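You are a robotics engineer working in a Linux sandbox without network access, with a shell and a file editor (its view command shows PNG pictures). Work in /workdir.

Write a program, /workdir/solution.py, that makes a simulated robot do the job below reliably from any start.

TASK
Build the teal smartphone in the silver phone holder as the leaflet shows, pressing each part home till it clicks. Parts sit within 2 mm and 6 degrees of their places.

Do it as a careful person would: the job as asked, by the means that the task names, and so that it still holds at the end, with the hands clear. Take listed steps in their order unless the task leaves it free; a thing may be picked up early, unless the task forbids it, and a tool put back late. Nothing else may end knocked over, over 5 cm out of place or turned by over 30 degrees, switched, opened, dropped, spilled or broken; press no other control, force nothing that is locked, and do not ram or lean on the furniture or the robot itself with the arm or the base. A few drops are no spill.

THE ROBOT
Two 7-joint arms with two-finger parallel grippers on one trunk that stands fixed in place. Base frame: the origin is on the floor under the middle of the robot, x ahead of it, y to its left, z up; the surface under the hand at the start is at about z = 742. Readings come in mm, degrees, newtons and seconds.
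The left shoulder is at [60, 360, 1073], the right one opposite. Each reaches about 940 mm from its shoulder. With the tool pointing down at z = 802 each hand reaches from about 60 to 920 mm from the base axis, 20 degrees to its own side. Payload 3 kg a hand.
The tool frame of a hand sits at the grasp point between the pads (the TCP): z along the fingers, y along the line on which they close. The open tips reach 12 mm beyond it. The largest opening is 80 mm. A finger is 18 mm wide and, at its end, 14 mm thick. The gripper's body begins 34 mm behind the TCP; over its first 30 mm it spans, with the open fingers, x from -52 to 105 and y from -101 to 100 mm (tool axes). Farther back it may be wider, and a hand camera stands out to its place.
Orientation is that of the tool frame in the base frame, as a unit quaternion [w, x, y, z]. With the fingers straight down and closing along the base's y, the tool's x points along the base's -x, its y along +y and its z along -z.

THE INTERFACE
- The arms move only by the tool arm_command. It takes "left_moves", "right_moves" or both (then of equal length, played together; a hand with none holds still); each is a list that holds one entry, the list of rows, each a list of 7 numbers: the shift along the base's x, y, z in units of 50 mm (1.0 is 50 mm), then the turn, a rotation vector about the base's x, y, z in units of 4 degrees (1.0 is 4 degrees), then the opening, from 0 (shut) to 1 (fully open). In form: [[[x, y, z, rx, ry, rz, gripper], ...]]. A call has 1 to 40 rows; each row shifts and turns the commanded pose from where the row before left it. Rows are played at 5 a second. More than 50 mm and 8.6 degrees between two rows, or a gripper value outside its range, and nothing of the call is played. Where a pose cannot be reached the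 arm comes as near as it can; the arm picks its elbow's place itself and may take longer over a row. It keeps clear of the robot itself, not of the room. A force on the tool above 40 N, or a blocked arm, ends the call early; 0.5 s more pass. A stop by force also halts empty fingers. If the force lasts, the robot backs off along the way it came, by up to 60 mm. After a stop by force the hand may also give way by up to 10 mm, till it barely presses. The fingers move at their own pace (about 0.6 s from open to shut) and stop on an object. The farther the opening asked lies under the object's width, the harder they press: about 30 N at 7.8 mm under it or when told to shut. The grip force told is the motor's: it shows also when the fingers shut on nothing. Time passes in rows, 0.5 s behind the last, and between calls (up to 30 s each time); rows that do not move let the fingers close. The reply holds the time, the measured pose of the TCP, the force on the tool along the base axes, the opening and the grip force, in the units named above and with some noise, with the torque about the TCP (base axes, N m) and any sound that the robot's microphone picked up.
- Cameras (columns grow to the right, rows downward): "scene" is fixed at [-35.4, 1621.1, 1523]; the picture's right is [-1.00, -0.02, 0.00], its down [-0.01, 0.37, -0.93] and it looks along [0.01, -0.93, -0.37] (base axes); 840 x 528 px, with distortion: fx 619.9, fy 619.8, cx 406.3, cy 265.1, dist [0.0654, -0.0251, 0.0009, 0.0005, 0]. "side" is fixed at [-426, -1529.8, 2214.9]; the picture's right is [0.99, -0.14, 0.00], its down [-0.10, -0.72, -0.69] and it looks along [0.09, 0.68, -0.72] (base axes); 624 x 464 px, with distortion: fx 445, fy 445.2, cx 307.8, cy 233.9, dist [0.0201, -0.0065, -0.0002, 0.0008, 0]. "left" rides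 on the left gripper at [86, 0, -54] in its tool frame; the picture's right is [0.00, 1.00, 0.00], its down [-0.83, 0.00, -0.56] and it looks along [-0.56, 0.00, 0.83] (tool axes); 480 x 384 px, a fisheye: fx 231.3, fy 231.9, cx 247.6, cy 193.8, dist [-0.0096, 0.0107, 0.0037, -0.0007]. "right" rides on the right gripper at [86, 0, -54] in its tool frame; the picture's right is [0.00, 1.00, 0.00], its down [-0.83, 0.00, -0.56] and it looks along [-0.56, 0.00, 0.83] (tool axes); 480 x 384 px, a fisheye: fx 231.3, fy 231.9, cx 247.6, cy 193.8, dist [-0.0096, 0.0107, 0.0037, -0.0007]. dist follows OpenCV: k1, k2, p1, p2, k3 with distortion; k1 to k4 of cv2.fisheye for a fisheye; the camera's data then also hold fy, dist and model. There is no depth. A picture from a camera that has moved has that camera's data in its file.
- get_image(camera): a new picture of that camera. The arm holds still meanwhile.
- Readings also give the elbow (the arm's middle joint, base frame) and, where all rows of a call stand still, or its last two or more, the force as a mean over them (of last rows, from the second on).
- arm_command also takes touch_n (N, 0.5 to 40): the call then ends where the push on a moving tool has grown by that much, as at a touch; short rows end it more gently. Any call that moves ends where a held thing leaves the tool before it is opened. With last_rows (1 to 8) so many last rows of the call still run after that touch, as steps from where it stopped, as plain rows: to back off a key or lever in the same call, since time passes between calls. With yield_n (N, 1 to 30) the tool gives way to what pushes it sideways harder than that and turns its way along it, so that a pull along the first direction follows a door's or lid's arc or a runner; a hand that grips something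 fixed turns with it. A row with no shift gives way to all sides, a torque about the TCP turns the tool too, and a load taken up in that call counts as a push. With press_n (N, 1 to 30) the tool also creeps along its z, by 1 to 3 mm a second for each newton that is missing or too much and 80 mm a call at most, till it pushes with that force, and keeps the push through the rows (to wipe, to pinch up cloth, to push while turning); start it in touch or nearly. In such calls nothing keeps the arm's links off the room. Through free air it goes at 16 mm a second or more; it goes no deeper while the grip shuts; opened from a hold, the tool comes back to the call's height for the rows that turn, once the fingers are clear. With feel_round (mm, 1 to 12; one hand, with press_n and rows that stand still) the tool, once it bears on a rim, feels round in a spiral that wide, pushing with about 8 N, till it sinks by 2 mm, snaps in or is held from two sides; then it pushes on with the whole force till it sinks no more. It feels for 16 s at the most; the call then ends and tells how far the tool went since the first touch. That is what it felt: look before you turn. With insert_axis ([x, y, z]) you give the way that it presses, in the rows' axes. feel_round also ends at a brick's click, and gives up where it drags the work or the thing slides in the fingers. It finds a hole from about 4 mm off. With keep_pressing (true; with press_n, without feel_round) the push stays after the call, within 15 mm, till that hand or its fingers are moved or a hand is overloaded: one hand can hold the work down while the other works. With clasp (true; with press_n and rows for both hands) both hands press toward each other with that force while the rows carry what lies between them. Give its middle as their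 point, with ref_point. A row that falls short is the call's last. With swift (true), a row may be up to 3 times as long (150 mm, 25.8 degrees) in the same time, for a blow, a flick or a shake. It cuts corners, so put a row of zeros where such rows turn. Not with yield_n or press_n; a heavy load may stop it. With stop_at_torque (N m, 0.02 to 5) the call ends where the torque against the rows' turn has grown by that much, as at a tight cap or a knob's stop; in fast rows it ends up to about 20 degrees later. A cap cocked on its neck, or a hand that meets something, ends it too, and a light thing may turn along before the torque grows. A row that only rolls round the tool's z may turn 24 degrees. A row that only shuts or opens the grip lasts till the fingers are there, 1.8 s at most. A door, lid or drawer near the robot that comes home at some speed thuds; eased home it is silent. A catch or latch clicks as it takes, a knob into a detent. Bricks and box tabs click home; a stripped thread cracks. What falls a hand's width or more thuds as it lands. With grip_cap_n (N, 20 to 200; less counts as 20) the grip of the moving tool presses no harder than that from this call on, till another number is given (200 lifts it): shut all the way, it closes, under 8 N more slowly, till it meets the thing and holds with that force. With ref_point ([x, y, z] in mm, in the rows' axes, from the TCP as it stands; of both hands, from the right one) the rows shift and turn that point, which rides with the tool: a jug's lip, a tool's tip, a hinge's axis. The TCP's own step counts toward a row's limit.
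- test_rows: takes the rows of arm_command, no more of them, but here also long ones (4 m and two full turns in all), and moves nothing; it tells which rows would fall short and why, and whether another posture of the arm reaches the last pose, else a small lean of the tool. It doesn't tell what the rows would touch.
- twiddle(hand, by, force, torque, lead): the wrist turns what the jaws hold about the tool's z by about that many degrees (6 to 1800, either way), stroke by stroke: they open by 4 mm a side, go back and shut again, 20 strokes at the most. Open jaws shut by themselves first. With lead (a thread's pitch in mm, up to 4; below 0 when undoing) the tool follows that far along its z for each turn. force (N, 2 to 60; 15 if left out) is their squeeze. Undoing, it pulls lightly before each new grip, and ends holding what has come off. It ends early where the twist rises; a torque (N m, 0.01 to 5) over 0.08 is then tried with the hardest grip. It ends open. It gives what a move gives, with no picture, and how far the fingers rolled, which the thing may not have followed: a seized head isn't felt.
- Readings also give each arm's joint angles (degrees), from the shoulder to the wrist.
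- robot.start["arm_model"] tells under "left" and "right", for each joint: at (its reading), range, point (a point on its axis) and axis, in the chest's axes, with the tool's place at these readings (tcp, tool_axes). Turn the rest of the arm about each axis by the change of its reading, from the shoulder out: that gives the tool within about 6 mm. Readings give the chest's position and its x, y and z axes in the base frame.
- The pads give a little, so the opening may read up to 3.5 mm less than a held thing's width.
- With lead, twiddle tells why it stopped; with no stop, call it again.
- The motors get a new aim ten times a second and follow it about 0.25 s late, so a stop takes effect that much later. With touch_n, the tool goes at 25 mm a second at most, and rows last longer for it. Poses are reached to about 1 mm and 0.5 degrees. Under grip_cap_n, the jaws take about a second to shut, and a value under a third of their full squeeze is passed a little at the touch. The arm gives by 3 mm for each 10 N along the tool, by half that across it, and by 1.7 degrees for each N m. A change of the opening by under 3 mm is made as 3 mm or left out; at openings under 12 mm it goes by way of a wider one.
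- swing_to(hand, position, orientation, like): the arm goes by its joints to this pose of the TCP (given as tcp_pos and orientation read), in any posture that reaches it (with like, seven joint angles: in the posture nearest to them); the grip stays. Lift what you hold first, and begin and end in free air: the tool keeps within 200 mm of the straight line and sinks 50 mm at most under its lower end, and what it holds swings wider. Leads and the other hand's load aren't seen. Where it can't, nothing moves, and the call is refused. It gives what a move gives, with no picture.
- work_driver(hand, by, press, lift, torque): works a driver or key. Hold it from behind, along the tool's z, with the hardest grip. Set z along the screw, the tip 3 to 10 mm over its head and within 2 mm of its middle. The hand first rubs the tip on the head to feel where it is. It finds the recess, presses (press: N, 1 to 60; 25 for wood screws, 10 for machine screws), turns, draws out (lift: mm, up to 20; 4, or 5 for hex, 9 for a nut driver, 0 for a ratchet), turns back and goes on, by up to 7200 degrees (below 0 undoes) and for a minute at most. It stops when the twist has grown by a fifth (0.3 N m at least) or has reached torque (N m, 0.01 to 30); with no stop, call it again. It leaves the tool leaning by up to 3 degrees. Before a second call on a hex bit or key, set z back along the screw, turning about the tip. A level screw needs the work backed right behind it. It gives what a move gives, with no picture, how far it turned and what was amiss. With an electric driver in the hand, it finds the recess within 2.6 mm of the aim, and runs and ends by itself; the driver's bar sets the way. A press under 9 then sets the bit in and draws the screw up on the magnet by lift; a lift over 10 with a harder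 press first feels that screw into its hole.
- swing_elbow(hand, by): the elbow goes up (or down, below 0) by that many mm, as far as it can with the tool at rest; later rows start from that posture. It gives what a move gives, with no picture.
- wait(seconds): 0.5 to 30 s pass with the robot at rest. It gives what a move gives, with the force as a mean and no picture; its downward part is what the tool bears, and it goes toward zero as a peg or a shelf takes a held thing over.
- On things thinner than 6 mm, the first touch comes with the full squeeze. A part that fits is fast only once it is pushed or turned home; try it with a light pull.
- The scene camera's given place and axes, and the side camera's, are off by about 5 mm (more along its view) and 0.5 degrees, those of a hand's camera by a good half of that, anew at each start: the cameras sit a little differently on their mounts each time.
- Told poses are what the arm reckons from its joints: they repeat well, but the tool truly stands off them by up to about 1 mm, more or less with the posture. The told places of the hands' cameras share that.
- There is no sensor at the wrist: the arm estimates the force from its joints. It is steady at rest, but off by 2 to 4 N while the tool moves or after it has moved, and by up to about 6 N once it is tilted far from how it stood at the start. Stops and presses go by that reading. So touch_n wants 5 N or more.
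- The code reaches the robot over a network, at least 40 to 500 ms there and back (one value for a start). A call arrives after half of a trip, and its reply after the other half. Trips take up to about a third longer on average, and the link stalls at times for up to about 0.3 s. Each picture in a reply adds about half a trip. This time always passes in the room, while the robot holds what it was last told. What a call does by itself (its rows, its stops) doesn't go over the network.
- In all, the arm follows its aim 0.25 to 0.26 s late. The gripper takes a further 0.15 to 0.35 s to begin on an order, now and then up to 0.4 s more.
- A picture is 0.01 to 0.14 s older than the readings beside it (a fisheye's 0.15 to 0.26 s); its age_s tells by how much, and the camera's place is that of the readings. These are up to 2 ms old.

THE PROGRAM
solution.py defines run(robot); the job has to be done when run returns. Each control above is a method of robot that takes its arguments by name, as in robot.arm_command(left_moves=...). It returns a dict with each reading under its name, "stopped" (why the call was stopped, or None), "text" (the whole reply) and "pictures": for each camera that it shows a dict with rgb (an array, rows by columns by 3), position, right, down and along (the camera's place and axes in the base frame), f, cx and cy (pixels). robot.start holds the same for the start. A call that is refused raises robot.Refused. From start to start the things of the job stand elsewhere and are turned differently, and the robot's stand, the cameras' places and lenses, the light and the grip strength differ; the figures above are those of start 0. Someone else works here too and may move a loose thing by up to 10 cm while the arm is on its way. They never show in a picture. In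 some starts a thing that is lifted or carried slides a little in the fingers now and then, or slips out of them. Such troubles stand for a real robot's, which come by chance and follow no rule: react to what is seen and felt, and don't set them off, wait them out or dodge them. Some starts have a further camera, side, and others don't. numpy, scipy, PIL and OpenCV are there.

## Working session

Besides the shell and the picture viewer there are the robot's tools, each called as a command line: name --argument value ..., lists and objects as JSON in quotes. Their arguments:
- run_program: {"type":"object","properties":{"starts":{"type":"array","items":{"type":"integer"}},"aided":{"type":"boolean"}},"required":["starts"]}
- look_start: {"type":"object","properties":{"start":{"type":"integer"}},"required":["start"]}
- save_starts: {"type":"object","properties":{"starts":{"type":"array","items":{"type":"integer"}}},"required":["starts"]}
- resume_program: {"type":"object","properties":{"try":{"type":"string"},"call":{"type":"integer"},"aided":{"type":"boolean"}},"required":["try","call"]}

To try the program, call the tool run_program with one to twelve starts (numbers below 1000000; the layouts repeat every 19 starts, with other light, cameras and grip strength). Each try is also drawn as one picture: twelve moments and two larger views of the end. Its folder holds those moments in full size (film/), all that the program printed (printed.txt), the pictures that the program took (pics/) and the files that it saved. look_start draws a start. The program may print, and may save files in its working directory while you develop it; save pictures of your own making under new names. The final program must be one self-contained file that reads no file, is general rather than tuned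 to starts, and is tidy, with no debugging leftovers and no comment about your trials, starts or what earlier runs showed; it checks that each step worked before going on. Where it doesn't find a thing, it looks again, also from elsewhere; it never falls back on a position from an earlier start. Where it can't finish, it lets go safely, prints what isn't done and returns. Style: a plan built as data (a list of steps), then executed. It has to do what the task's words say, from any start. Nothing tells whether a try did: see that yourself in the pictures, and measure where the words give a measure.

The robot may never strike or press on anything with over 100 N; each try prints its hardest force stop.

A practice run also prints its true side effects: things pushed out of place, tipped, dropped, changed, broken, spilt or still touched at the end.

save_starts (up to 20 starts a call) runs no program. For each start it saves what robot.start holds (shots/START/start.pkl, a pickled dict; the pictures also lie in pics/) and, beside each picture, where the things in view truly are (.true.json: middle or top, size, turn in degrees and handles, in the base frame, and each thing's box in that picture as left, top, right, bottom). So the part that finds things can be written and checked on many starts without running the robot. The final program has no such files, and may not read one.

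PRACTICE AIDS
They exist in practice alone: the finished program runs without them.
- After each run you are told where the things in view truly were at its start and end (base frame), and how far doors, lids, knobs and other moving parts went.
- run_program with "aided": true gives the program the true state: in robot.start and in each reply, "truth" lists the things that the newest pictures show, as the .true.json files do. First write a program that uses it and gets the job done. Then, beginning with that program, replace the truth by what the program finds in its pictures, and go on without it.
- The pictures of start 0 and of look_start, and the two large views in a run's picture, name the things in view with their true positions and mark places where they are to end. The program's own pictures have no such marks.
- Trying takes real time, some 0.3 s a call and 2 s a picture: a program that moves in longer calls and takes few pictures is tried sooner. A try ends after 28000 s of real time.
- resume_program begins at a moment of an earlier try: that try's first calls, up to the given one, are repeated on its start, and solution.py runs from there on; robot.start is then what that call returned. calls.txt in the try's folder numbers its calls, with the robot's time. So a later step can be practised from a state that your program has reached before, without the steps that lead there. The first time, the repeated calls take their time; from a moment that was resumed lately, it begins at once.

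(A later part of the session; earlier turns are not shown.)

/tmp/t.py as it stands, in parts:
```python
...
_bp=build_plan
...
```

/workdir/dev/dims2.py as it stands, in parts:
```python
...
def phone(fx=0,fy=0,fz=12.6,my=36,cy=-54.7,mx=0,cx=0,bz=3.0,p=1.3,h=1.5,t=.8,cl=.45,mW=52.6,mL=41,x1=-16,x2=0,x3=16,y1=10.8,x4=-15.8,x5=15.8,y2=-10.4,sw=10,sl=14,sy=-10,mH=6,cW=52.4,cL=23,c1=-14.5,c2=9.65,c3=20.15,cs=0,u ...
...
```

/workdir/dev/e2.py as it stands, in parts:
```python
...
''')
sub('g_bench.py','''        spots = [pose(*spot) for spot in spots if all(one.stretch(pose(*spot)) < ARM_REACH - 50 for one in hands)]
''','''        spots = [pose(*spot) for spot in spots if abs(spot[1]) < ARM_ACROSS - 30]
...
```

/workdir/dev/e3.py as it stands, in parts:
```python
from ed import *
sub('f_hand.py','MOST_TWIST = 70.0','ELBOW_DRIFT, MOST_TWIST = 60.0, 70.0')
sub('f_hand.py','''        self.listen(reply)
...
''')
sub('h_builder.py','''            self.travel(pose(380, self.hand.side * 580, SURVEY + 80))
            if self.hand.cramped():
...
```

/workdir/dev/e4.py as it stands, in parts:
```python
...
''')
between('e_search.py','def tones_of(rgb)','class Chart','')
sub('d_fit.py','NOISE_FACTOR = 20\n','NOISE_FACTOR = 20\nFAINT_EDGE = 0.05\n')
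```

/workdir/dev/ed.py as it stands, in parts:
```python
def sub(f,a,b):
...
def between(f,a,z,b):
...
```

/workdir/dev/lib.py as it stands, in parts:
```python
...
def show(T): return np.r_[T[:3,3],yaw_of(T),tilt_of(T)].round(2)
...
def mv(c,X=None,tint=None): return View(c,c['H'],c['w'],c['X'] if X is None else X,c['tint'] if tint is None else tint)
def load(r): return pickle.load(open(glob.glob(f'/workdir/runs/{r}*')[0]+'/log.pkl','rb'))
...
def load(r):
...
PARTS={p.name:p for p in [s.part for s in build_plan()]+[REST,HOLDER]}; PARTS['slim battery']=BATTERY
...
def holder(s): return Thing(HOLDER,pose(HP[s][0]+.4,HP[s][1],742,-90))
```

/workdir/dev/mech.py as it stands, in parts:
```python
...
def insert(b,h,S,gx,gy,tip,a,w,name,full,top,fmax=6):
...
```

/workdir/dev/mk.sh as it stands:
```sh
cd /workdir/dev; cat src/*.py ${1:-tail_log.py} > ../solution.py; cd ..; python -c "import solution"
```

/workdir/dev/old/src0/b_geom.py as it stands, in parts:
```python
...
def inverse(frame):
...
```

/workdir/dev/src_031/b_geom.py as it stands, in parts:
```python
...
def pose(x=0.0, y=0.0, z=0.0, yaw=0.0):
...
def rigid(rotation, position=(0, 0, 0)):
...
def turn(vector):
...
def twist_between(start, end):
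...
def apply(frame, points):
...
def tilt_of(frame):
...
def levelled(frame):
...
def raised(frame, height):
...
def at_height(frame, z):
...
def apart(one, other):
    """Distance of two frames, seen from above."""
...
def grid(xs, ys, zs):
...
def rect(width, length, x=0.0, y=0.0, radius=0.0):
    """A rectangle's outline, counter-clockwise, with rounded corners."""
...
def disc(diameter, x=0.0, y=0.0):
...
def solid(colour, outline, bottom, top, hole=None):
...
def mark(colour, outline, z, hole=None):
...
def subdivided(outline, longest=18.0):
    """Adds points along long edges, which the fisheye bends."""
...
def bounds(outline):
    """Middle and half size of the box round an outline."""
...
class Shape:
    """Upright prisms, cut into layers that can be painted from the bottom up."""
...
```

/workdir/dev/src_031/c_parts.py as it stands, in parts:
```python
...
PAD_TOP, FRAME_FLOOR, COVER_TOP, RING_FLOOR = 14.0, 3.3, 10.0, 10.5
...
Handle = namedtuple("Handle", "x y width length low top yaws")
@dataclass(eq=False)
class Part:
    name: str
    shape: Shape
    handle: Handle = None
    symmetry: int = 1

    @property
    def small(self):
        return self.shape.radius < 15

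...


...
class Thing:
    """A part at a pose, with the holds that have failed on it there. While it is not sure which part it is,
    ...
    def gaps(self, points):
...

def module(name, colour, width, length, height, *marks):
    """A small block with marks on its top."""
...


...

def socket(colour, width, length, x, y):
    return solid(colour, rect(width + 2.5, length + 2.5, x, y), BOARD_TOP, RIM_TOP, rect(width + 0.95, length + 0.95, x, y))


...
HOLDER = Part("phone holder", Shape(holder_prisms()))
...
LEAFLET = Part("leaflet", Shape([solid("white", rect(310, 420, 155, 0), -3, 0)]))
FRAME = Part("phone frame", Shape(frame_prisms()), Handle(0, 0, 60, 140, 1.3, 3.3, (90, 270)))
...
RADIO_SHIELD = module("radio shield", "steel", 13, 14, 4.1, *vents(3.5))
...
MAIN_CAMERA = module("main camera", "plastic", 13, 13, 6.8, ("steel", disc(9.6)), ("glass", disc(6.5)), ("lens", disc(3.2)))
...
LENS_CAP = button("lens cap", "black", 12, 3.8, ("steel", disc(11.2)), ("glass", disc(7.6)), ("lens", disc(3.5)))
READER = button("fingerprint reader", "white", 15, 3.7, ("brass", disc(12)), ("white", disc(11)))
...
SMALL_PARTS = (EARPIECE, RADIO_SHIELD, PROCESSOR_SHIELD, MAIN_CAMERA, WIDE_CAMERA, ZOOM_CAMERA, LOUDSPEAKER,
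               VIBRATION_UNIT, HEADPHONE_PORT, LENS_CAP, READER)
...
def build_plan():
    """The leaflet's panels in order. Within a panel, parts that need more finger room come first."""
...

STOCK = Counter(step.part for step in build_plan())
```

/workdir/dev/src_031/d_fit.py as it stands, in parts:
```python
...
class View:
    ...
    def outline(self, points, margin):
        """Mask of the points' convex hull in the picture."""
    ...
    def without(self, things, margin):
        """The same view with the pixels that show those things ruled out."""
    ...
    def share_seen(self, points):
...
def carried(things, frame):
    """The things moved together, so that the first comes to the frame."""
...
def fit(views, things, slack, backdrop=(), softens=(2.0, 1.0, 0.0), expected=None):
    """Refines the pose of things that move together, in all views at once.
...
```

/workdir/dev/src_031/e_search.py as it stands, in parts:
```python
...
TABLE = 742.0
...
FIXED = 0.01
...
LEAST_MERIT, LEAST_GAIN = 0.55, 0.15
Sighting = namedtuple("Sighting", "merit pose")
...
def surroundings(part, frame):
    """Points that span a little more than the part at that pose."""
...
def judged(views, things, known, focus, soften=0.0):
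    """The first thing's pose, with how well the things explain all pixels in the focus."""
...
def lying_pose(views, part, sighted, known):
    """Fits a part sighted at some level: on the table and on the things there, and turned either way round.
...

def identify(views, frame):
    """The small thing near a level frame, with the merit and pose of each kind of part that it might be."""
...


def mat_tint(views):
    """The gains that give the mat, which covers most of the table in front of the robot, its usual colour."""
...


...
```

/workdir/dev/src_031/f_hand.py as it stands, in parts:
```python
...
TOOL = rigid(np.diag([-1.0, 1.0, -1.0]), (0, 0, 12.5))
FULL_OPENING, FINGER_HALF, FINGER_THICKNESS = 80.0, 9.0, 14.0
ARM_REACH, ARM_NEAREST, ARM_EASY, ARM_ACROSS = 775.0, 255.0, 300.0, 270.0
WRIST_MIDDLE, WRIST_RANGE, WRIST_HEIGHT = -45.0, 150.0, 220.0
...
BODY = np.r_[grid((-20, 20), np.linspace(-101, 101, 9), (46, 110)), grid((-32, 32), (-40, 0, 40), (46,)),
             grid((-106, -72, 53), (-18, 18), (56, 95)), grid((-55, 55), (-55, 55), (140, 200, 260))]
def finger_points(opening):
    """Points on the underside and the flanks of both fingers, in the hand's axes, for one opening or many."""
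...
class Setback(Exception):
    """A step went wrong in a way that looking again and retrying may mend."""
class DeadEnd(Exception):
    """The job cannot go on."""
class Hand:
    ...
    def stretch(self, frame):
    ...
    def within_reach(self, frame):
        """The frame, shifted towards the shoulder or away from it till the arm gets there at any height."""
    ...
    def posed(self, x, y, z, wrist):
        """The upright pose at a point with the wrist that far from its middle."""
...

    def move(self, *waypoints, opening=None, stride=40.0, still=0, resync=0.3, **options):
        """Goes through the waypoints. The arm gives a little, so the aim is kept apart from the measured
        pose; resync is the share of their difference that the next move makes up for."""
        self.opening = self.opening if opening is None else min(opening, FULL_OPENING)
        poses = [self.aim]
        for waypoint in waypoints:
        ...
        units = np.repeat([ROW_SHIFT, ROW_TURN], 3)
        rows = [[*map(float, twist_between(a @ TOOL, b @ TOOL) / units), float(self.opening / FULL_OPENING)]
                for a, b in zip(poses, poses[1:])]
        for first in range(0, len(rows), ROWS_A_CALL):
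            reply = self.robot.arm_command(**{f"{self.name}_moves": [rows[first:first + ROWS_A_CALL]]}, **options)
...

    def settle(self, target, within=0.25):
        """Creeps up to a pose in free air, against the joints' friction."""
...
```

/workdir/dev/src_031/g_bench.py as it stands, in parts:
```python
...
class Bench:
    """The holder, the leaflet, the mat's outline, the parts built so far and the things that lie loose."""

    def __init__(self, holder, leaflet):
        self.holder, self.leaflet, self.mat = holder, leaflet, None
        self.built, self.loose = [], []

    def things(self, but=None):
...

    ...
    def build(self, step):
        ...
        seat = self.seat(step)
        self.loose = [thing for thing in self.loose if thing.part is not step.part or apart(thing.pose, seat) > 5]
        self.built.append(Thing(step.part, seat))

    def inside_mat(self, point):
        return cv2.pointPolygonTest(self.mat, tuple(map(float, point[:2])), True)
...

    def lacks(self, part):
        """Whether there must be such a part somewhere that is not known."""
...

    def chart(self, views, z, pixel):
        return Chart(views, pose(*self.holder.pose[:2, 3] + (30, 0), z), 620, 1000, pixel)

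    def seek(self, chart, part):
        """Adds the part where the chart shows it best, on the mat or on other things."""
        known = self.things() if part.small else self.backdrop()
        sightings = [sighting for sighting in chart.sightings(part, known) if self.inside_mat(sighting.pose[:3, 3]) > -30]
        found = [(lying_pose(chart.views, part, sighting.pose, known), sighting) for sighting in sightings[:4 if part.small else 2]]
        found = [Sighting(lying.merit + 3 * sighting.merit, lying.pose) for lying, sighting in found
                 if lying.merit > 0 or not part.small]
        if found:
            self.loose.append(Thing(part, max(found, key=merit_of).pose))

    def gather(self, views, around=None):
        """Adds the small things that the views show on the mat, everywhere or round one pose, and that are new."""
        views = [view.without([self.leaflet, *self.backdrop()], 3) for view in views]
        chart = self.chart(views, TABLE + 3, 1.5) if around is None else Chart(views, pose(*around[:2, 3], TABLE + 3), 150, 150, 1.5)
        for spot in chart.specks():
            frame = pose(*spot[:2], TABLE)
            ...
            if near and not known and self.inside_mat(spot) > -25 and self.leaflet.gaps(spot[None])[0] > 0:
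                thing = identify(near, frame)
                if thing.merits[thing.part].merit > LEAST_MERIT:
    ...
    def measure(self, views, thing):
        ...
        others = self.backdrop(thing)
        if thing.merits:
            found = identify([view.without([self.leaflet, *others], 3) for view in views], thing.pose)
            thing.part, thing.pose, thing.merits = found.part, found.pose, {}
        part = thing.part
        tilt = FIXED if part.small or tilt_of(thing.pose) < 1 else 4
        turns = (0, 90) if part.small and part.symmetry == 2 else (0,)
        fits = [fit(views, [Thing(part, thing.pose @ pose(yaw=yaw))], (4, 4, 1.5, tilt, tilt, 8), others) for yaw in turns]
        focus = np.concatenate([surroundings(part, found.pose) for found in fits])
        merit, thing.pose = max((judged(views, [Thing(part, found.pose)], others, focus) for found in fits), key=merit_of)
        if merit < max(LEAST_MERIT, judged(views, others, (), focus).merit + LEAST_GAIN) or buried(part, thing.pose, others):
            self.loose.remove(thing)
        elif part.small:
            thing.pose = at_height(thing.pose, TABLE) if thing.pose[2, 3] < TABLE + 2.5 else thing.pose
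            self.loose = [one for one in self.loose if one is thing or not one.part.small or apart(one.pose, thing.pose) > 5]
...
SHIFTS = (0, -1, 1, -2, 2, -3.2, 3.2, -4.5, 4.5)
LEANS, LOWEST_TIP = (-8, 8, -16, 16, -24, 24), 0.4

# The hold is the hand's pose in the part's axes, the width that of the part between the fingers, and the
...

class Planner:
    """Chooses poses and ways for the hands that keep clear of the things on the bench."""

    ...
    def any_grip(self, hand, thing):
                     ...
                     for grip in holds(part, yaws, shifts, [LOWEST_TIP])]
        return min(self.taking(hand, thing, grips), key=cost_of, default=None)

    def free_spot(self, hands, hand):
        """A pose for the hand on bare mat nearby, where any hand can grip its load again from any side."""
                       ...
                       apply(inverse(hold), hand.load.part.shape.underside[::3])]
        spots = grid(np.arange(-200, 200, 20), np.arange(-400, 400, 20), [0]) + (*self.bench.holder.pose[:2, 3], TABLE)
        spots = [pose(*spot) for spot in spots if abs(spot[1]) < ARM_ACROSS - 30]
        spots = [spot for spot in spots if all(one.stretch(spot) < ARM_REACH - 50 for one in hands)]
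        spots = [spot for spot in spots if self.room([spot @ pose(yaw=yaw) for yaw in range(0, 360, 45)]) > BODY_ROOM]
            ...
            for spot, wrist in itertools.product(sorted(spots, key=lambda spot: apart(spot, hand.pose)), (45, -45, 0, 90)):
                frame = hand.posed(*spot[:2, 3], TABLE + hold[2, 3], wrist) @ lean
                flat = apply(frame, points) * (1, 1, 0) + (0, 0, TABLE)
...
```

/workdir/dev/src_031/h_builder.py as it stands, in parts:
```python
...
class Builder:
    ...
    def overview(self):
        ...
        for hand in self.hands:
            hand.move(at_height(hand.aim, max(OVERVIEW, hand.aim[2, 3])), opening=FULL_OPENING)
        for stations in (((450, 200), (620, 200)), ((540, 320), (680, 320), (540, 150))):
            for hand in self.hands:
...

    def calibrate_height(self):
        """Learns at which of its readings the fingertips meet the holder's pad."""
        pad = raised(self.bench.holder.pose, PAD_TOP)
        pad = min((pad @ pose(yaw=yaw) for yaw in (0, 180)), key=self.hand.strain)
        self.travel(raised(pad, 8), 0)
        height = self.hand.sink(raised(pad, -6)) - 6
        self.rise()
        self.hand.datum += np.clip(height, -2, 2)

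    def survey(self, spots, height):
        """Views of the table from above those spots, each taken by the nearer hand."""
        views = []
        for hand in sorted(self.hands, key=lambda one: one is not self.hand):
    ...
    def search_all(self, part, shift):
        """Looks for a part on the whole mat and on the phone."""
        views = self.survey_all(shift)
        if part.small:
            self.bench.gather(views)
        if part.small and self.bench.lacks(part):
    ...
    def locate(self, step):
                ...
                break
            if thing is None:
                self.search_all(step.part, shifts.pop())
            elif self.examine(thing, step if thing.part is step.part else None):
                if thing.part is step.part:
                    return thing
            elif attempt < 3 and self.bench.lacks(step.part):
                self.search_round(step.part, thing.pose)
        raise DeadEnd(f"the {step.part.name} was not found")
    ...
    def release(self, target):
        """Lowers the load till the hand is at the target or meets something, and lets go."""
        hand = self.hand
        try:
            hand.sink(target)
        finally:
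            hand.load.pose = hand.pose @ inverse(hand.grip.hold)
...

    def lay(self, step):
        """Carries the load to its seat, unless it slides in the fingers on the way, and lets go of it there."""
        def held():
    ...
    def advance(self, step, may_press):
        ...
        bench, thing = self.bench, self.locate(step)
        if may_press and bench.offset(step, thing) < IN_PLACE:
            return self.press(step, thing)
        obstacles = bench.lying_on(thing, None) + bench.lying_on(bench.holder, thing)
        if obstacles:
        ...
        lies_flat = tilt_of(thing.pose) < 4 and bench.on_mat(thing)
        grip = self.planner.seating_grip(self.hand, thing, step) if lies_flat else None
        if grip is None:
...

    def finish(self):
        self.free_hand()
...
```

```bash
cd /workdir/dev; cat > /tmp/e1.py <<'E'
import sys; sys.path.insert(0,'/workdir/dev')
from ed import *
# parts
sub('c_parts.py','''class Part:
    name: str
    shape: Shape
    handle: Handle = None
    symmetry: int = 1
''','''class Part:
    """A kind of thing. A small one also knows how it looks when it lies upside down or on a side."""
    name: str
    shape: Shape
    handle: Handle = None
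    symmetry: int = 1
    overturned: tuple = ()
''')
between('c_parts.py','def module(','def socket(','''def plain(name, colour, outline, height, symmetry):
    """A small part that shows no marks. It rolls over best when it is gripped across its x."""
    handle = Handle(0, 0, *2 * bounds(outline)[2:], 1.3, height, 90 + np.arange(0, 360, 360 / symmetry))
    return Part(name, Shape([solid(colour, outline, 0, height)]), handle, symmetry)


def small_part(name, colour, outline, height, marks, yaws, symmetry):
    """A prism with marks on its top."""
    width, length = 2 * bounds(outline)[2:]
    prisms = [solid(colour, outline, 0, height)] + [mark(c, o, height) for c, o in marks]
    upside_down = plain(name, colour, outline if width >= length else outline[::-1, ::-1], height, symmetry)
    on_a_side = [plain(name, colour, rect(a, height), b, 2) for a, b in [(width, length), (length, width)][:1 + (symmetry == 2)]]
    return Part(name, Shape(prisms), Handle(0, 0, width, length, 1.3, height, yaws), symmetry, (upside_down, *on_a_side))


def module(name, colour, width, length, height, *marks):
    return small_part(name, colour, rect(width, length, radius=0.8), height, marks, (0, 90), 4 if width == length else 2)


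def button(name, colour, diameter, height, *marks):
    return small_part(name, colour, disc(diameter), height, marks, (0,), 24)


''')
sub('c_parts.py','STOCK = Counter(step.part for step in build_plan())','STOCK = Counter(step.part.name for step in build_plan())')
# search
between('e_search.py','def identify(','def mat_tint(','''def turned(views, part, frame, backdrop, focus):
    """The part at a spot, roughly turned the way that suits the views best."""
    things = [Thing(part, pose(*frame[:3, 3], yaw)) for yaw in np.arange(0, 360 / part.symmetry, 30)]
    return max(things, key=lambda thing: judged(views, [thing], backdrop, focus, 1.0).merit)


def identify(views, frame, kinds):
    """The small thing near a level frame, with the merit and pose of each kind of part that it might be."""
    merits = {}
    for _ in range(2):
        focus = apply(frame, np.r_[np.c_[disc(28), np.zeros(20)], np.c_[disc(28), np.full(20, 7)]])
        for part in kinds:
            found = fit(views, [turned(views, part, frame, (), focus)], (4, 4, FIXED, FIXED, FIXED, 20), softens=(1.5, 0.0))
            seen = np.mean([view.share_seen(apply(found.pose, part.shape.points)) for view in views])
            merits[part] = Sighting(seen * judged(views, [Thing(part, found.pose)], (), focus).merit, found.pose)
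        ranked = sorted(merits, key=lambda part: -merits[part].merit)
        best = merits[ranked[0]].pose
        kinds, frame = ranked if apart(best, frame) > 2 else ranked[:4], best
    return Thing(kinds[0], frame, merits)


''')
# bench
sub('g_bench.py','''    """The holder, the leaflet, the mat's outline, the parts built so far and the things that lie loose."""
''','''    """The holder, the leaflet, the mat's outline, the parts built so far and the things that lie loose.
    The upset part is one that may have turned over in a mishap."""
''')
sub('g_bench.py','''        self.built, self.loose = [], []
''','''        self.built, self.loose, self.upset = [], [], None
''')
between('g_bench.py','    def lacks(','    def chart(','''    def lacks(self, part, among=None):
        """Whether there must be one more such part than there are among some things, or among all that are known."""
        return sum(thing.part.name == part.name for thing in (self.things() if among is None else among)) < STOCK[part.name]

    def looks(self, part):
        """All the ways in which such a part may show."""
        return (self.upset, *self.upset.overturned) if self.upset and self.upset.name == part.name else (part,)

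    def kinds(self):
        """All that a small loose thing may be."""
        return [look for part in SMALL_PARTS if self.lacks(part, self.built) for look in self.looks(part)]

    def likeliest(self, part):
        """The loose thing that is known to be that part, or else the one that looks most like it."""
        def odds(thing):
            own = [sighting.merit for look, sighting in thing.merits.items() if look.name == part.name]
            return 2 * max(own) - thing.merits[thing.part].merit if own else 0

        sure = [thing for thing in self.loose if thing.part.name == part.name and not thing.merits]
        unsure = [thing for thing in self.loose if odds(thing) > LEAST_MERIT / 2]
        if sure:
            return min(sure, key=lambda thing: apart(thing.pose, self.holder.pose))
        return max(unsure, key=odds, default=None)

''')
between('g_bench.py','    def seek(','    def gather(','''    def seek(self, chart, part):
        """Adds the part where the chart shows it best, on the mat or on other things."""
        for look in self.looks(part):
            known = self.things() if part.small else self.backdrop()
            sightings = [sighting for sighting in chart.sightings(look, known) if self.inside_mat(sighting.pose[:3, 3]) > -30]
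            found = [(lying_pose(chart.views, look, sighting.pose, known), sighting) for sighting in sightings[:4 if part.small else 2]]
            found = [Sighting(lying.merit + 3 * sighting.merit, lying.pose) for lying, sighting in found
                     if not part.small or lying.merit > 0 and not self.built_at(part, lying.pose)]
            if found:
                self.loose.append(Thing(look, max(found, key=merit_of).pose))

    def built_at(self, part, frame):
        return any(thing.part.name == part.name and apart(thing.pose, frame) < 5 for thing in self.built)

''')
sub('g_bench.py','thing = identify(near, frame)','thing = identify(near, frame, self.kinds())')
between('g_bench.py','        if thing.merits:\n            found = identify','        if merit < max(LEAST','''        if thing.merits:
            found = identify([view.without([self.leaflet, *others], 3) for view in views], thing.pose, self.kinds())
            thing.part, thing.pose, thing.merits = found.part, found.pose, {}
        part, looks = thing.part, self.looks(thing.part)
        tilt = FIXED if part.small or tilt_of(thing.pose) < 1 else 4
        starts = [Thing(part, thing.pose @ pose(yaw=yaw)) for yaw in ((0, 90) if part.small and part.symmetry == 2 else (0,))]
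        starts += [turned(views, look, thing.pose, others, surroundings(part, thing.pose)) for look in looks if look is not part]
        fits = [Thing(start.part, fit(views, [start], (4, 4, 1.5, tilt, tilt, 8), others).pose) for start in starts]
        focus = np.concatenate([surroundings(one.part, one.pose) for one in fits])
        merits = [judged(views, [one], others, focus).merit for one in fits]
        merit, best = max(merits), fits[np.argmax(merits)]
        thing.part, thing.pose = best.part, best.pose
''')
sub('g_bench.py','''        self.built.append(Thing(step.part, seat))
''','''        self.built.append(Thing(step.part, seat))
        self.upset = None
''')
sub('g_bench.py','''self.loose = [thing for thing in self.loose if thing.part is not step.part or apart(thing.pose, seat) > 5]''',
'''self.loose = [thing for thing in self.loose if thing.part.name != step.part.name or apart(thing.pose, seat) > 5]''')
sub('g_bench.py','LEANS, LOWEST_TIP = (-8, 8, -16, 16, -24, 24), 0.4\n','''LEANS, LOWEST_TIP, LEAST_BITE = (-8, 8, -16, 16, -24, 24), 0.4, 1.4
ROLL_FROM, ROLL_TO, ROLL_SWEEP = 45, -24, 120.0
''')
sub('g_bench.py','''class Planner:
''','''def bites(part, grip):
    """Whether both pads cover enough of the faces or corners that they would close on."""
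    handle = part.handle
    rim = subdivided(disc(handle.width) if part.symmetry > 4 else rect(handle.width, handle.length), 1.0)
    x, y, z = apply(inverse(grip.hold), np.c_[rim + (handle.x, handle.y), np.full(len(rim), handle.top - LEAST_BITE)]).T
    covered = (np.abs(x) < FINGER_HALF - 1) & (z > 0)
    return all(covered[touched].sum() >= min(touched.sum(), 4) for touched in (y > y.max() - 0.3, y < y.min() + 0.3))


class Planner:
''')
sub('g_bench.py','''        return min(self.taking(hand, thing, grips), key=cost_of, default=None)

    def free_spot(''','''        return min(self.taking(hand, thing, [grip for grip in grips if bites(part, grip)]), key=cost_of, default=None)

    def rolling_grip(self, hand, thing):
        """The best grip for rolling an overturned thing over, or None. The hand leans as far as it can."""
        grips = holds(thing.part, thing.part.handle.yaws, [-FINGER_HALF / 3], [LOWEST_TIP], [ROLL_FROM])
        return min(self.taking(hand, thing, grips), key=cost_of, default=None)

    def spots(self, hands, near):
        """Spots on the table that the hands reach from any side, the nearest first."""
        spots = grid(np.arange(-200, 200, 20), np.arange(-400, 400, 20), [0]) + (*self.bench.holder.pose[:2, 3], TABLE)
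        spots = [pose(*spot) for spot in spots if abs(spot[1]) < ARM_ACROSS - 30]
        spots = [spot for spot in spots if all(hand.stretch(spot) < ARM_REACH - 50 for hand in hands)]
        spots = [spot for spot in spots if self.room([spot @ pose(yaw=yaw) for yaw in range(0, 360, 45)]) > BODY_ROOM]
        return sorted(spots, key=lambda spot: apart(spot, near))

    def rolling_sweep(self, hand):
        """Start and end of a low sweep over bare mat, for the hand leaning the other way."""
        lean = rigid(turn([0, ROLL_TO, 0]))
        height = 1.5 - min(apply(lean @ inverse(hand.grip.hold), hand.load.part.shape.points)[:, 2].min(),
                           apply(lean, finger_points(0))[:, 2].min())
        things = [self.bench.leaflet, *self.bench.things(hand.load)]
        for spot, wrist in itertools.product(self.spots([hand], hand.pose), (45, 0, -45, 75)):
            middle = hand.posed(*spot[:2, 3], TABLE + height, wrist)
            frames = [middle @ pose(x=x) @ lean for x in np.linspace(0.5, -0.5, 9) * ROLL_SWEEP]
            strip = apply(middle, grid(np.linspace(-0.8, 0.6, 18) * ROLL_SWEEP, np.linspace(-35, 35, 8), [-height]))
            if (min(map(self.bench.inside_mat, strip[::3])) > 15 and all(thing.gaps(strip).min() > 5 for thing in things)
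                    and clearance(frames, BODY, things).min() > 8 and max(map(hand.strain, frames)) < 1):
                return frames[0], frames[-1]
        raise Setback("the mat has no free stretch")

    def free_spot(''')
between('g_bench.py','        spots = grid(np.arange(-200, 200, 20), np.arange(-400, 400, 20), [0]) + (*self.bench.holder.pose[:2, 3], TABLE)\n        spots = [pose(*spot) for spot in spots if abs(spot[1]) < ARM_ACROSS - 30]\n        spots = [spot for spot in spots if all(one.','                frame = hand.posed(*spot[:2, 3], TABLE + hold','''        spots, lean = self.spots(hands, hand.pose), inverse(levelled(hold)) @ hold
        for room in (20, 8):
            for spot, wrist in itertools.product(spots, (45, -45, 0, 90)):
''')
# hand
sub('f_hand.py','def move(self, *waypoints, opening=None, stride=40.0, still=0, resync=0.3, **options):','def move(self, *waypoints, opening=None, stride=40.0, still=0, late=0, resync=0.3, **options):')
sub('f_hand.py','''        """Goes through the waypoints. The arm gives a little, so the aim is kept apart from the measured
        pose; resync is the share of their difference that the next move makes up for."""
        self.opening = self.opening if opening is None else min(opening, FULL_OPENING)
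''','''        """Goes through the waypoints, with the new opening from so many rows late on. The arm gives a little, so the
        aim is kept apart from the measured pose; resync is the share of their difference that the next move makes up for."""
        before, self.opening = self.opening, self.opening if opening is None else min(opening, FULL_OPENING)
''')
sub('f_hand.py','''        rows = [[*map(float, twist_between(a @ TOOL, b @ TOOL) / units), float(self.opening / FULL_OPENING)]
                for a, b in zip(poses, poses[1:])]
''','''        rows = [[*map(float, twist_between(a @ TOOL, b @ TOOL) / units), float((before if row < late else self.opening) / FULL_OPENING)]
                for row, (a, b) in enumerate(zip(poses, poses[1:]))]
''')
# builder
sub('h_builder.py','''            hand.move(at_height(hand.aim, max(OVERVIEW, hand.aim[2, 3])), opening=FULL_OPENING)
''','''            lifted, high = (at_height(hand.aim, max(height, hand.aim[2, 3])) for height in (HOVER, OVERVIEW))
            hand.move(lifted, hand.within_reach(high), opening=FULL_OPENING, late=2)
''')
between('h_builder.py','    def calibrate_height(','    def survey(','''    def calibrate_height(self):
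        """Learns at which of its readings the fingertips meet the holder's pad, if the hand gets there."""
        pads = [self.bench.holder.pose @ pose(0, y, PAD_TOP, yaw) for y in (0, -35) for yaw in (0, 180)]
        costs = self.planner.hindrance(self.hand, pads, (0,), [], 0)
        if np.isfinite(costs.min()):
            pad = pads[costs.argmin()]
            self.travel(raised(pad, 8), 0)
            height = self.hand.sink(raised(pad, -6)) - 6
            self.rise()
            self.hand.datum += np.clip(height, -2, 2)

''')
sub('h_builder.py','''        """Looks for a part on the whole mat and on the phone."""
        views = self.survey_all(shift)
        if part.small:
''','''        """Looks for a part on the whole mat, where it may have been taken for another, and on the phone."""
        views = self.survey_all(shift)
        if part.small:
            self.bench.loose = [thing for thing in self.bench.loose if not thing.part.small or thing.pose[2, 3] > TABLE]
''')
between('h_builder.py','            if thing is None:\n                self.search_all','            elif attempt < 3','''            if thing is None:
                self.bench.upset = step.part
                self.search_all(step.part, shifts.pop())
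            elif self.examine(thing, step if thing.part is step.part else None):
                if thing.part.name == step.part.name:
                    return thing
''')
sub('h_builder.py','''        """Lowers the load till the hand is at the target or meets something, and lets go."""
        hand = self.hand
        try:
            hand.sink(target)
''','''        """Lowers the load till the hand is at the target or meets something, eases off and lets go."""
        hand = self.hand
        try:
            if hand.sink(target) > 0.2:
                hand.move(at_height(hand.aim, hand.pose[2, 3]), resync=0)
''')
sub('h_builder.py','''    def lay(self, step):
''','''    def roll_over(self, thing, grip):
        """Rolls an overturned thing onto its next face. The hand cannot turn it all the way, so it lets go
        just above the mat while it moves on, and the thing trips over its lower edge."""
        hand = self.hand
        self.grasp(thing, grip)
        self.rise()
        start, end = self.planner.rolling_sweep(hand)
        self.travel(raised(start, 12))
        hand.settle(start, 1.0)
        hand.load = None
        self.bench.loose.remove(thing)
        hand.move(end, opening=grip.width + 12, stride=31, late=1)
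        self.rise()
        self.search_round(thing.part, hand.pose)

    def lay(self, step):
''')
between('h_builder.py','        if may_press and bench.offset','        obstacles =','''        upright = thing.part is step.part
        if upright and may_press and bench.offset(step, thing) < IN_PLACE:
            return self.press(step, thing)
''')
between('h_builder.py','        grip = self.planner.seating_grip(self.hand, thing, step) if lies_flat','    def finish(','''        if upright and lies_flat and (grip := self.planner.seating_grip(self.hand, thing, step)):
            self.grasp(thing, grip)
            self.lay(step)
        elif not upright and lies_flat and (grip := self.planner.rolling_grip(self.hand, thing)):
            bench.upset = step.part
            self.roll_over(thing, grip)
        else:
            self.set_aside(thing)
        return None

    def do(self, step):
        before, home = self.snaps(), None
        for _ in range(ROUNDS_A_STEP):
            try:
                self.free_hand()
                home = self.advance(step, may_press=home is None)
                if home is False:
                    self.bench.upset = step.part
            except Setback as setback:
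                print(f"{step.part.name}: {setback}; trying again")
                self.bench.upset = step.part
            if home or self.snaps() > before:
                self.bench.build(step)
                return
        raise DeadEnd(f"the {step.part.name} did not go home")

''')
E
python /tmp/e1.py; sh mk.sh; cat > t35.py <<'E'
from t23 import *
# upright vs overturned merits on logged measures
import re
out={}
for r in sys.argv[1:]:
    L=load2(r); ev=[l for l in open(f'/workdir/runs/{r}/events.txt') if ' measure ' in l and ' True ' in l]
    for l in ev:
        k=int(l.split()[0]); name=re.search(r'> (.*) True',l).group(1); part=PARTS[name]
        if not part.small or k>=len(L): continue
        views=[mv(L[k-2]),mv(L[k-1])]; b=L[k]['bench']; seat='SEAT' in l
        cand=[T for n,T,m in b['loose'] if n==name]+[T for n,T in b['built'] if n==name]
        if not cand: continue
        T=min(cand,key=lambda T:apart(T,L[k-1]['H']))
        if apart(T,L[k-1]['H'])>70: continue
        B=Bench(Thing(HOLDER,b['holder']),Thing(LEAFLET,b['leaflet']))
        B.built=[Thing(PARTS[n],X) for n,X in L[k-1]['bench']['built']]; B.built=carried([Thing(FRAME,B.built[0].pose)]+B.built,b['built'][0][1])[1:]
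        B.loose=[Thing(PARTS[n],X) for n,X,m in b['loose'] if not PARTS[n].small]
        others=B.backdrop(); t=time.time()
        starts=[Thing(part,T)]+[turned(views,look,T,others,surroundings(part,T)) for look in part.overturned]
        fits=[Thing(s.part,fit(views,[s],(4,4,1.5,FIXED,FIXED,8),others).pose) for s in starts]
        focus=np.concatenate([surroundings(o.part,o.pose) for o in fits])
        m=[judged(views,[o],others,focus).merit for o in fits]
        out.setdefault((name,seat),[]).append(round(m[0]-max(m[1:]),2))
for k in sorted(out): print(k,sorted(out[k]))
E
(python t35.py 031_start24 031_start25 031_start26 031_start27 031_start28 > /tmp/a1 2>&1 & python t35.py 031_start29 031_start30 031_start31 031_start34 031_start36 > /tmp/a2 2>&1; wait); cat /tmp/a1 /tmp/a2
```

```text
('earpiece', False) [-0.36, 1.01, 1.13, 1.17, 1.27, 1.37, 1.41]
('earpiece', True) [0.77, 0.78, 0.82, 0.82, 0.82]
('fingerprint reader', False) [-0.23, 0.25, 0.25, 0.32, 0.33, 0.36]
('fingerprint reader', True) [-0.17, -0.15, -0.14, -0.14, -0.14, -0.14, -0.14, -0.14, -0.13, -0.13, -0.1]
('headphone port', False) [0.18, 0.41, 0.42, 0.57, 0.67]
('headphone port', True) [0.26, 0.3, 0.31, 0.38, 0.41]
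('lens cap', False) [-12.47, 0.83, 0.89, 0.93, 0.95, 0.99, 1.06, 1.06, 1.07, 1.08, 1.09, 1.11, 1.12, 1.14, 1.16, 1.16, 1.25]
('lens cap', True) [0.73, 0.75, 0.75, 0.79, 0.79, 0.84, 0.85, 0.88, 0.88, 0.89, 0.92, 0.93, 0.93, 0.94, 0.97]
('loudspeaker', False) [0.77, 0.84, 0.92, 1.02, 1.15, 1.19]
('loudspeaker', True) [0.97, 1.01, 1.11, 1.13, 1.15]
('main camera', False) [0.82, 0.87, 0.95, 0.96, 1.08]
('main camera', True) [0.95, 0.99, 1.08, 1.14, 1.18]
('processor shield', False) [0.02, 0.04, 0.06, 0.1, 0.1]
('processor shield', True) [0.01, 0.02, 0.02, 0.04, 0.05]
('radio shield', False) [-2.47, 0.12, 0.14, 0.17, 0.27, 0.29]
('radio shield', True) [0.05, 0.08, 0.09, 0.1, 0.1]
('vibration unit', False) [0.61, 0.72, 0.72, 0.78, 0.83]
('vibration unit', True) [0.31, 0.36, 0.38, 0.4, 0.41]
('wide camera', False) [0.95, 0.98, 1.04, 1.16, 1.17]
('wide camera', True) [0.52, 0.56, 0.63, 0.64, 0.66]
('zoom camera', False) [0.26, 0.27, 0.35, 0.4, 0.42]
('zoom camera', True) [0.26, 0.28, 0.28, 0.31, 0.31]
('earpiece', False) [1.19, 1.19, 1.21, 1.39, 1.63]
('earpiece', True) [0.7, 0.75, 0.77, 0.78, 0.88]
('fingerprint reader', False) [0.09, 0.2, 0.26, 0.3, 0.31]
('headphone port', False) [0.2, 0.33, 0.5, 0.53, 0.55]
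('headphone port', True) [0.17, 0.26, 0.3, 0.35, 0.47]
('lens cap', False) [0.73, 0.92, 0.96, 0.98, 1.02, 1.03, 1.06, 1.06, 1.07, 1.08, 1.08, 1.09, 1.1, 1.1, 1.1, 1.12, 1.14]
('lens cap', True) [0.81, 0.83, 0.84, 0.85, 0.85, 0.86, 0.91, 0.91, 0.91, 0.91, 0.92, 0.92, 0.94, 0.94, 0.99]
('loudspeaker', False) [0.75, 1.08, 1.16, 1.18, 1.21]
('loudspeaker', True) [0.94, 1.01, 1.08, 1.1, 1.21]
('main camera', False) [0.87, 0.98, 1.03, 1.04, 1.07]
('main camera', True) [0.94, 1.07, 1.14, 1.17, 1.21]
('processor shield', False) [0.04, 0.05, 0.08, 0.11, 0.13]
('processor shield', True) [0.02, 0.05, 0.05, 0.06, 0.07]
('radio shield', False) [0.14, 0.2, 0.22, 0.23, 0.3]
('radio shield', True) [0.05, 0.1, 0.12, 0.15, 0.15]
('vibration unit', False) [0.59, 0.61, 0.64, 0.78, 0.89]
('vibration unit', True) [0.3, 0.32, 0.37, 0.38, 0.39]
('wide camera', False) [0.97, 1.01, 1.02, 1.06, 1.19]
('wide camera', True) [0.6, 0.63, 0.64, 0.65, 0.71]
('zoom camera', False) [0.3, 0.35, 0.37, 0.37, 0.43]
('zoom camera', True) [0.19, 0.25, 0.28, 0.3, 0.3]
```

```bash
cd /workdir/dev; cat > x1.py <<'E'
RUN,K,NSTEPS='031_start28',31,0
def _tr(name,near):
    tr=[t for t in (LOG[-1]['truth'] or []) if t['name'].endswith(name)]
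    t=min(tr,key=lambda t:np.hypot(*(t['centre'][:2]-near[:2,3]))) if tr else None
    return t and (t['centre'],t['yaw'],t['tilt'])
def rolltest(b,parts):
    for part in parts:
        step=[s for s in _bp() if s.part is part][0]; STATE['stepobj']=step; ev('==',part.name); b.bench.upset=None; rolled=0; out=[]; thing=None
        for i in range(9):
            try:
                b.free_hand(); thing=b.locate(step)
                look=(part,*part.overturned).index(thing.part); out.append((look,_tr(part.name,thing.pose)))
                if rolled and look==0: break
                b.bench.upset=part
                grip=b.planner.rolling_grip(b.hand,thing)
                if grip: rolled+=1; b.roll_over(thing,grip); ev('  rolled to',sh(b.hand.pose))
                else: b.set_aside(thing)
            except Setback as e: out.append(str(e)[:60])
            except DeadEnd as e: out.append(str(e)[:60]); break
        print(part.name,out)
def run(robot):
    b=Builder(robot); STATE['plan']=[]; b.prepare()
    try: rolltest(b,[READER,RADIO_SHIELD,MAIN_CAMERA]); b.finish()
    finally: open('events.txt','w').write('\n'.join(EV)+'\n'); pickle.dump(LOG,open('log.pkl','wb'))
E
cat >> tail_log.py <<'E'
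wrap(Planner,'rolling_sweep',lambda s,r,b,h: ev('  sweep',sh(r[0]),sh(r[1]),h.joints))
E
cat tail_log.py tail_resume.py x1.py > /tmp/t.py; sh mk.sh /tmp/t.py; sed -n '96,103p' ../runs/031_start28/calls.txt
```

```text
96 188.1 s get_image
97 190.8 s arm_command
98 191.0 s get_image
99 224.5 s arm_command
100 224.6 s get_image
101 229.0 s arm_command
102 229.1 s get_image
103 239.5 s arm_command
```

resume_program --try "031_start28" --call 98 --aided true

```text
start 28: the program ran to its end; ended at 682 s after 225 calls; force stops 0; side effects: none; picture: runs/032_start28/film.png
truly, at the start (base frame, mm): phone frame middle [617.0, 386.0, 745.0], turned -81.0 degrees; main board middle [763.0, 222.0, 756.0], turned -104.0 degrees; charging board middle [576.0, 298.0, 755.0], turned -63.0 degrees; processor shield middle [786.0, -386.0, 744.0], turned -72.0 degrees; radio shield middle [656.0, -110.0, 744.0], turned 144.0 degrees; earpiece middle [552.0, -77.0, 745.0], turned -44.0 degrees; main camera middle [561.0, -18.0, 745.0], turned 14.0 degrees; wide camera middle [735.0, -213.0, 745.0], turned -93.0 degrees; zoom camera middle [509.0, -290.0, 745.0], turned 164.0 degrees; loudspeaker middle [541.0, -213.0, 745.0], turned 163.0 degrees; vibration unit middle [650.0, 119.0, 744.0], turned -151.0 degrees; slim battery middle [784.0, 310.0, 756.0], turned -104.0 degrees; back cover middle [585.0, 268.0, 748.0], turned -115.0 degrees; lens cap middle [606.0, -261.0, 744.0], turned 98.0 degrees; lens cap middle [575.0, 186.0, 744.0], turned -172.0 degrees; lens cap middle [536.0, 27.0, 744.0], turned -7.0 degrees
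truly, at the end (base frame, mm): phone frame middle [617.0, 386.0, 745.0], turned -81.0 degrees; main board middle [763.0, 222.0, 756.0], turned -104.0 degrees; charging board middle [576.0, 298.0, 755.0], turned -63.0 degrees; processor shield middle [786.0, -386.0, 744.0], turned -72.0 degrees; radio shield middle [656.0, -110.0, 744.0], turned 144.0 degrees; earpiece middle [552.0, -77.0, 745.0], turned -44.0 degrees; main camera middle [702.0, 246.0, 745.0], turned 162.0 degrees; zoom camera middle [509.0, -290.0, 745.0], turned 164.0 degrees; loudspeaker middle [609.0, -229.0, 745.0], turned 157.0 degrees; vibration unit middle [650.0, 119.0, 744.0], turned -151.0 degrees; slim battery middle [784.0, 310.0, 756.0], turned -104.0 degrees; back cover middle [585.0, 268.0, 748.0], turned -115.0 degrees; lens cap middle [575.0, 186.0, 744.0], turned -172.0 degrees; lens cap middle [536.0, 27.0, 744.0], turned -7.0 degrees; cleaning caddy middle [535.0, 665.0, 757.0], turned -90.0 degrees
fingerprint reader [(0, ([632.0, -178.0, 744.0], 0.0, 0)), (0, ([647.0, -185.0, 744.0], -2.0, 0))]
radio shield [(0, ([656.0, -110.0, 744.0], 144.0, 0)), 'the left hand fell short of its aim', (0, ([656.0, -110.0, 744.0], 144.0, 0))]
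main camera [(0, ([561.0, -18.0, 745.0], 14.0, 0)), (0, ([540.0, 100.0, 745.0], 62.0, 0)), 'the left hand was stopped: stopped in row 8 (left hand): the', (2, ([543.0, 119.0, 748.0], 90.0, 90)), (2, ([697.0, 223.0, 748.0], 173.0, 90)), (1, ([699.0, 234.0, 745.0], 168.0, 180)), (0, ([702.0, 246.0, 745.0], 162.0, 0))]
```

```bash
cd /workdir; cut -c1-250 runs/032_start28/events.txt
```

```text
0 == fingerprint reader
2   measure right finger > fingerprint reader True [-0.25, 1.56, 0.0] [631.3, -178.5, 742.0, -8.0, 0.0] ([632.0, -178.0], 742.0, 0.0, 0)
2   pick fingerprint reader cost 8.2 hold [-6.4, 0.0, 6.8, 0.0, 45.0] seatyaw False 15.0 23.0
2    sink 4.1/4 4.1/7 xy [0.  0.2] F [-2.  0.]
2    sink  xy [0.  0.1] F [0. 0.]
2   held w 13.4 21.4
2   sweep [678.0, -192.9, 747.2, -12.2, 24.0] [560.7, -167.6, 747.2, -12.2, 24.0] [13.1, 59.2, -1.0, 67.4, 15.2, 96.3, 16.0]
6   gather [('finger', 647.0, -186.0, 1.58), ('loudsp', 608.0, -229.0, 1.77)]
6   rolled to [549.8, -107.9, 842.1, -0.1, 0.2]
8   measure right finger > fingerprint reader True [1.17, -0.35, 0.0] [646.6, -185.5, 742.0, 98.0, 0.0] ([647.0, -185.0], 742.0, -2.0, 0)
8 == radio shield
10   measure left radio  > radio shield True [1.63, 1.2, 0.0] [655.4, -110.5, 742.0, 144.6, 0.0] ([656.0, -110.0], 742.0, 144.0, 0)
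10   pick radio shield cost 8.2 hold [-6.4, 0.0, 6.8, 0.0, 45.0] seatyaw False 14.0 22.0
10   ! move the left hand fell short of its aim ([654.1, -109.9, 787.4, -56.3, 12.6], 22.4, None, 7.2) 
10   ! in grasp
10   unwind left [-11.9, -21.5, -23.6, 154.5, -11.7, 45.9, -25.6] [18.1, -32.1, -54.2, 153.0, -33.2, 52.1, -9.2]
12   measure left radio  > radio shield True [0.1, 0.07, 0.0] [655.7, -110.5, 742.0, 144.1, 0.0] ([656.0, -110.0], 742.0, 144.0, 0)
12 == main camera
14   measure left main c > main camera True [0.09, 1.57, 0.0] [560.3, -18.2, 742.0, 14.7, 0.0] ([561.0, -18.0], 742.0, 14.0, 0)
14   pick main camera cost 0.1 hold [0.0, 0.0, 1.3, -90.0, 0.0] seatyaw False 13.0 21.0
14    sink 6.9/0 5.8/0 4.7/0 3.4/-1 2.0/-0 1.0/-0 -0.1/-0 xy [0.6 0.2] F [0. 1.]
14   held w 12.0 21.6
14    sink 11.4/-0 10.0/0 9.0/0 7.9/-0 6.9/-0 5.8/-0 4.5/0 3.5/2 3.5/6 xy [ 0.4 -0.2] F [-1.  1.]
14   put down [539.1, 100.3, 787.0, -28.7, 0.2]
16   measure left main c > main camera True [0.91, 0.16, 0.0] [539.0, 99.3, 742.0, 62.0, 0.0] ([540.0, 100.0], 742.0, 62.0, 0)
16   pick main camera cost 8.2 hold [-0.0, -6.4, 6.8, 90.0, 45.0] seatyaw False 13.0 21.0
16    sink 5.4/0 4.1/0 4.0/3 4.0/6 xy [-0.3 -0.3] F [-1. -0.]
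16    sink 0.3/-0 -0.2/1 xy [-0.6  0.2] F [-0.  0.]
16   held w 12.3 22.2
16   sweep [688.3, 180.8, 747.2, -100.7, 24.0] [710.4, 298.7, 747.2, -100.7, 24.0] [-16.3, 35.5, 39.1, 129.3, -160.6, 24.4, -40.2]
16   ! move the left hand was stopped: stopped in row 8 (left hand): the held thing left the tool; the commanded pose is n ([595.2, 125.5, 786.8, -170.2, 20.9], 8.5, 12.0, 25.1) 
16   empty 8.5 0.2
20   gather [('main c', 542.0, 118.0, 1.56)]
22   measure left main c > main camera True [0.56, 0.79, 0.0] [542.3, 117.8, 742.0, 88.9, 0.0] ([543.0, 119.0], 742.0, 90.0, 90)
22   pick main camera cost 7.9 hold [-0.0, -6.4, 6.8, 90.0, 45.0] seatyaw False 13.0 21.0
22    sink 11.2/1 10.2/1 9.3/1 7.5/0 6.3/0 5.6/0 4.5/0 4.0/3 4.0/6 xy [-0.1 -0.2] F [-1. -1.]
22    sink 0.3/0 -0.2/2 xy [-0.4 -0.3] F [-0. -0.]
22   held w 12.3 21.4
22   sweep [688.3, 180.8, 747.2, -100.7, 24.0] [710.4, 298.7, 747.2, -100.7, 24.0] [41.0, 27.4, -12.8, 129.2, -134.8, 22.1, -18.3]
26   gather [('main c', 696.0, 222.0, 1.25)]
26   rolled to [700.6, 359.6, 841.9, 0.1, 0.0]
28   measure left main c > main camera True [0.45, 0.75, 0.0] [696.0, 222.4, 742.0, -6.8, 0.0] ([697.0, 223.0], 742.0, 173.0, 90)
28   pick main camera cost 8.7 hold [0.0, 6.4, 6.8, -90.0, 45.0] seatyaw False 13.0 21.0
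28    sink 11.4/0 10.3/0 9.1/0 8.1/0 7.2/0 6.1/0 4.8/1 4.0/2 4.0/5 xy [-0.  0.] F [-2.  2.]
28    sink 0.2/-0 -0.2/0 xy [0.1 0.7] F [-0. -0.]
28   held w 12.3 21.9
28   sweep [688.3, 180.8, 747.2, -100.7, 24.0] [710.4, 298.7, 747.2, -100.7, 24.0] [33.5, 49.6, -13.6, 90.7, -38.1, 61.3, -48.5]
32   gather [('main c', 698.0, 233.0, 1.56)]
32   rolled to [700.4, 358.8, 842.1, 0.0, 0.3]
34   measure left main c > main camera True [1.34, 0.39, 0.0] [697.8, 232.9, 742.0, -11.0, 0.0] ([699.0, 234.0], 742.0, 168.0, 180)
34   pick main camera cost 8.7 hold [0.0, 6.4, 6.8, -90.0, 45.0] seatyaw False 13.0 21.0
34    sink 5.9/0 4.6/0 4.1/2 4.1/5 4.2/9 xy [ 0.1 -0.3] F [-3.  0.]
34    sink  xy [ 0.  -0.3] F [0. 0.]
34   held w 12.3 21.0
34   sweep [688.3, 180.8, 747.2, -100.7, 24.0] [710.4, 298.7, 747.2, -100.7, 24.0] [32.5, 48.0, -13.4, 93.9, -41.7, 57.6, -49.6]
38   gather [('main c', 701.0, 245.0, 1.6)]
38   rolled to [700.0, 358.6, 842.2, 0.1, 0.2]
40   measure left main c > main camera True [0.71, 0.23, 0.0] [701.1, 245.2, 742.0, 73.8, 0.0] ([702.0, 246.0], 742.0, 162.0, 0)
```

```bash
cd /workdir/dev; cat > /tmp/e2.py <<'E'
import sys; sys.path.insert(0,'/workdir/dev')
from ed import *
sub('g_bench.py','''        """The best grip for rolling an overturned thing over, or None. The hand leans as far as it can."""
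        grips = holds(thing.part, thing.part.handle.yaws, [-FINGER_HALF / 3], [LOWEST_TIP], [ROLL_FROM])
        return min(self.taking(hand, thing, grips), key=cost_of, default=None)
''','''        """The best grip for rolling an overturned thing over, or None. The hand leans far away from its shoulder."""
        grips = holds(thing.part, thing.part.handle.yaws, [-FINGER_HALF / 3], [LOWEST_TIP], [ROLL_FROM])
        grips = [grip for grip in grips if abs(hand.wrist(thing.pose @ grip.hold) + WRIST_MIDDLE) < 95]
        return min(self.taking(hand, thing, grips), key=cost_of, default=None) if grips else None
''')
sub('g_bench.py','(45, 0, -45, 75)','(45, 0, 90)')
E
python /tmp/e2.py; cat > x1.py <<'E'
RUN,K,NSTEPS='031_start28',31,0
def _tr(name,near):
    tr=[t for t in (LOG[-1]['truth'] or []) if t['name'].endswith(name)]
    t=min(tr,key=lambda t:np.hypot(*(t['centre'][:2]-near[:2,3]))) if tr else None
    return t and (t['centre'],t['yaw'],t['tilt'])
def trial(b,part,frm,to,stride,late,dz,sweep):
    global ROLL_FROM,ROLL_TO,ROLL_SWEEP
    ROLL_FROM,ROLL_TO,ROLL_SWEEP=frm,to,sweep; step=[s for s in _bp() if s.part is part][0]; STATE['stepobj']=step; b.bench.upset=part
    thing=b.locate(step); t0=_tr(part.name,thing.pose)
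    look=thing.part if thing.part is not part else part.overturned[0]; thing.part=look
    grip=b.planner.rolling_grip(b.hand,thing)
    if not grip: b.set_aside(thing); return print('aside')
    hand=b.hand; b.grasp(thing,grip); b.rise(); start,end=b.planner.rolling_sweep(hand); start,end=raised(start,dz),raised(end,dz)
    b.travel(raised(start,12)); hand.settle(start,1.0); hand.look(); t1=_tr(part.name,hand.pose); hand.load=None
    hand.move(end,opening=grip.width+12,stride=stride,late=late); b.rise()
    b.look_from(pose(*(start[:2,3]+end[:2,3])/2,TABLE+80)); t2=_tr(part.name,hand.pose)
    print(part.name[:6],(frm,to,stride,late,dz),'before',t0[2],'held',t1 and (t1[0][2],t1[2]),'after',t2 and t2[2],t2 and apply(inverse(levelled(start)),t2[0])[:2].round())
    if t2: thing.pose=pose(*t2[0][:2],TABLE,t2[1])
def run(robot):
    b=Builder(robot); STATE['plan']=[]; b.prepare()
    try:
        for part,*v in [(READER,45,-24,46,1,0,135),(READER,48,-26,31,1,0,120),(READER,45,-24,46,1,5,135),(READER,45,-24,31,1,-1.5,120),(READER,48,-26,46,1,0,135),
                        (LENS_CAP,45,-24,31,1,0,120),(LENS_CAP,45,-24,46,1,0,135),(LENS_CAP,48,-26,46,1,0,135)]:
            try: b.free_hand(); trial(b,part,*v)
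            except Setback as e: print(e)
        b.finish()
    finally: open('events.txt','w').write('\n'.join(EV)+'\n'); pickle.dump(LOG,open('log.pkl','wb'))
E
cat tail_log.py tail_resume.py x1.py > /tmp/t.py; sh mk.sh /tmp/t.py
```

```text
(no output)
```

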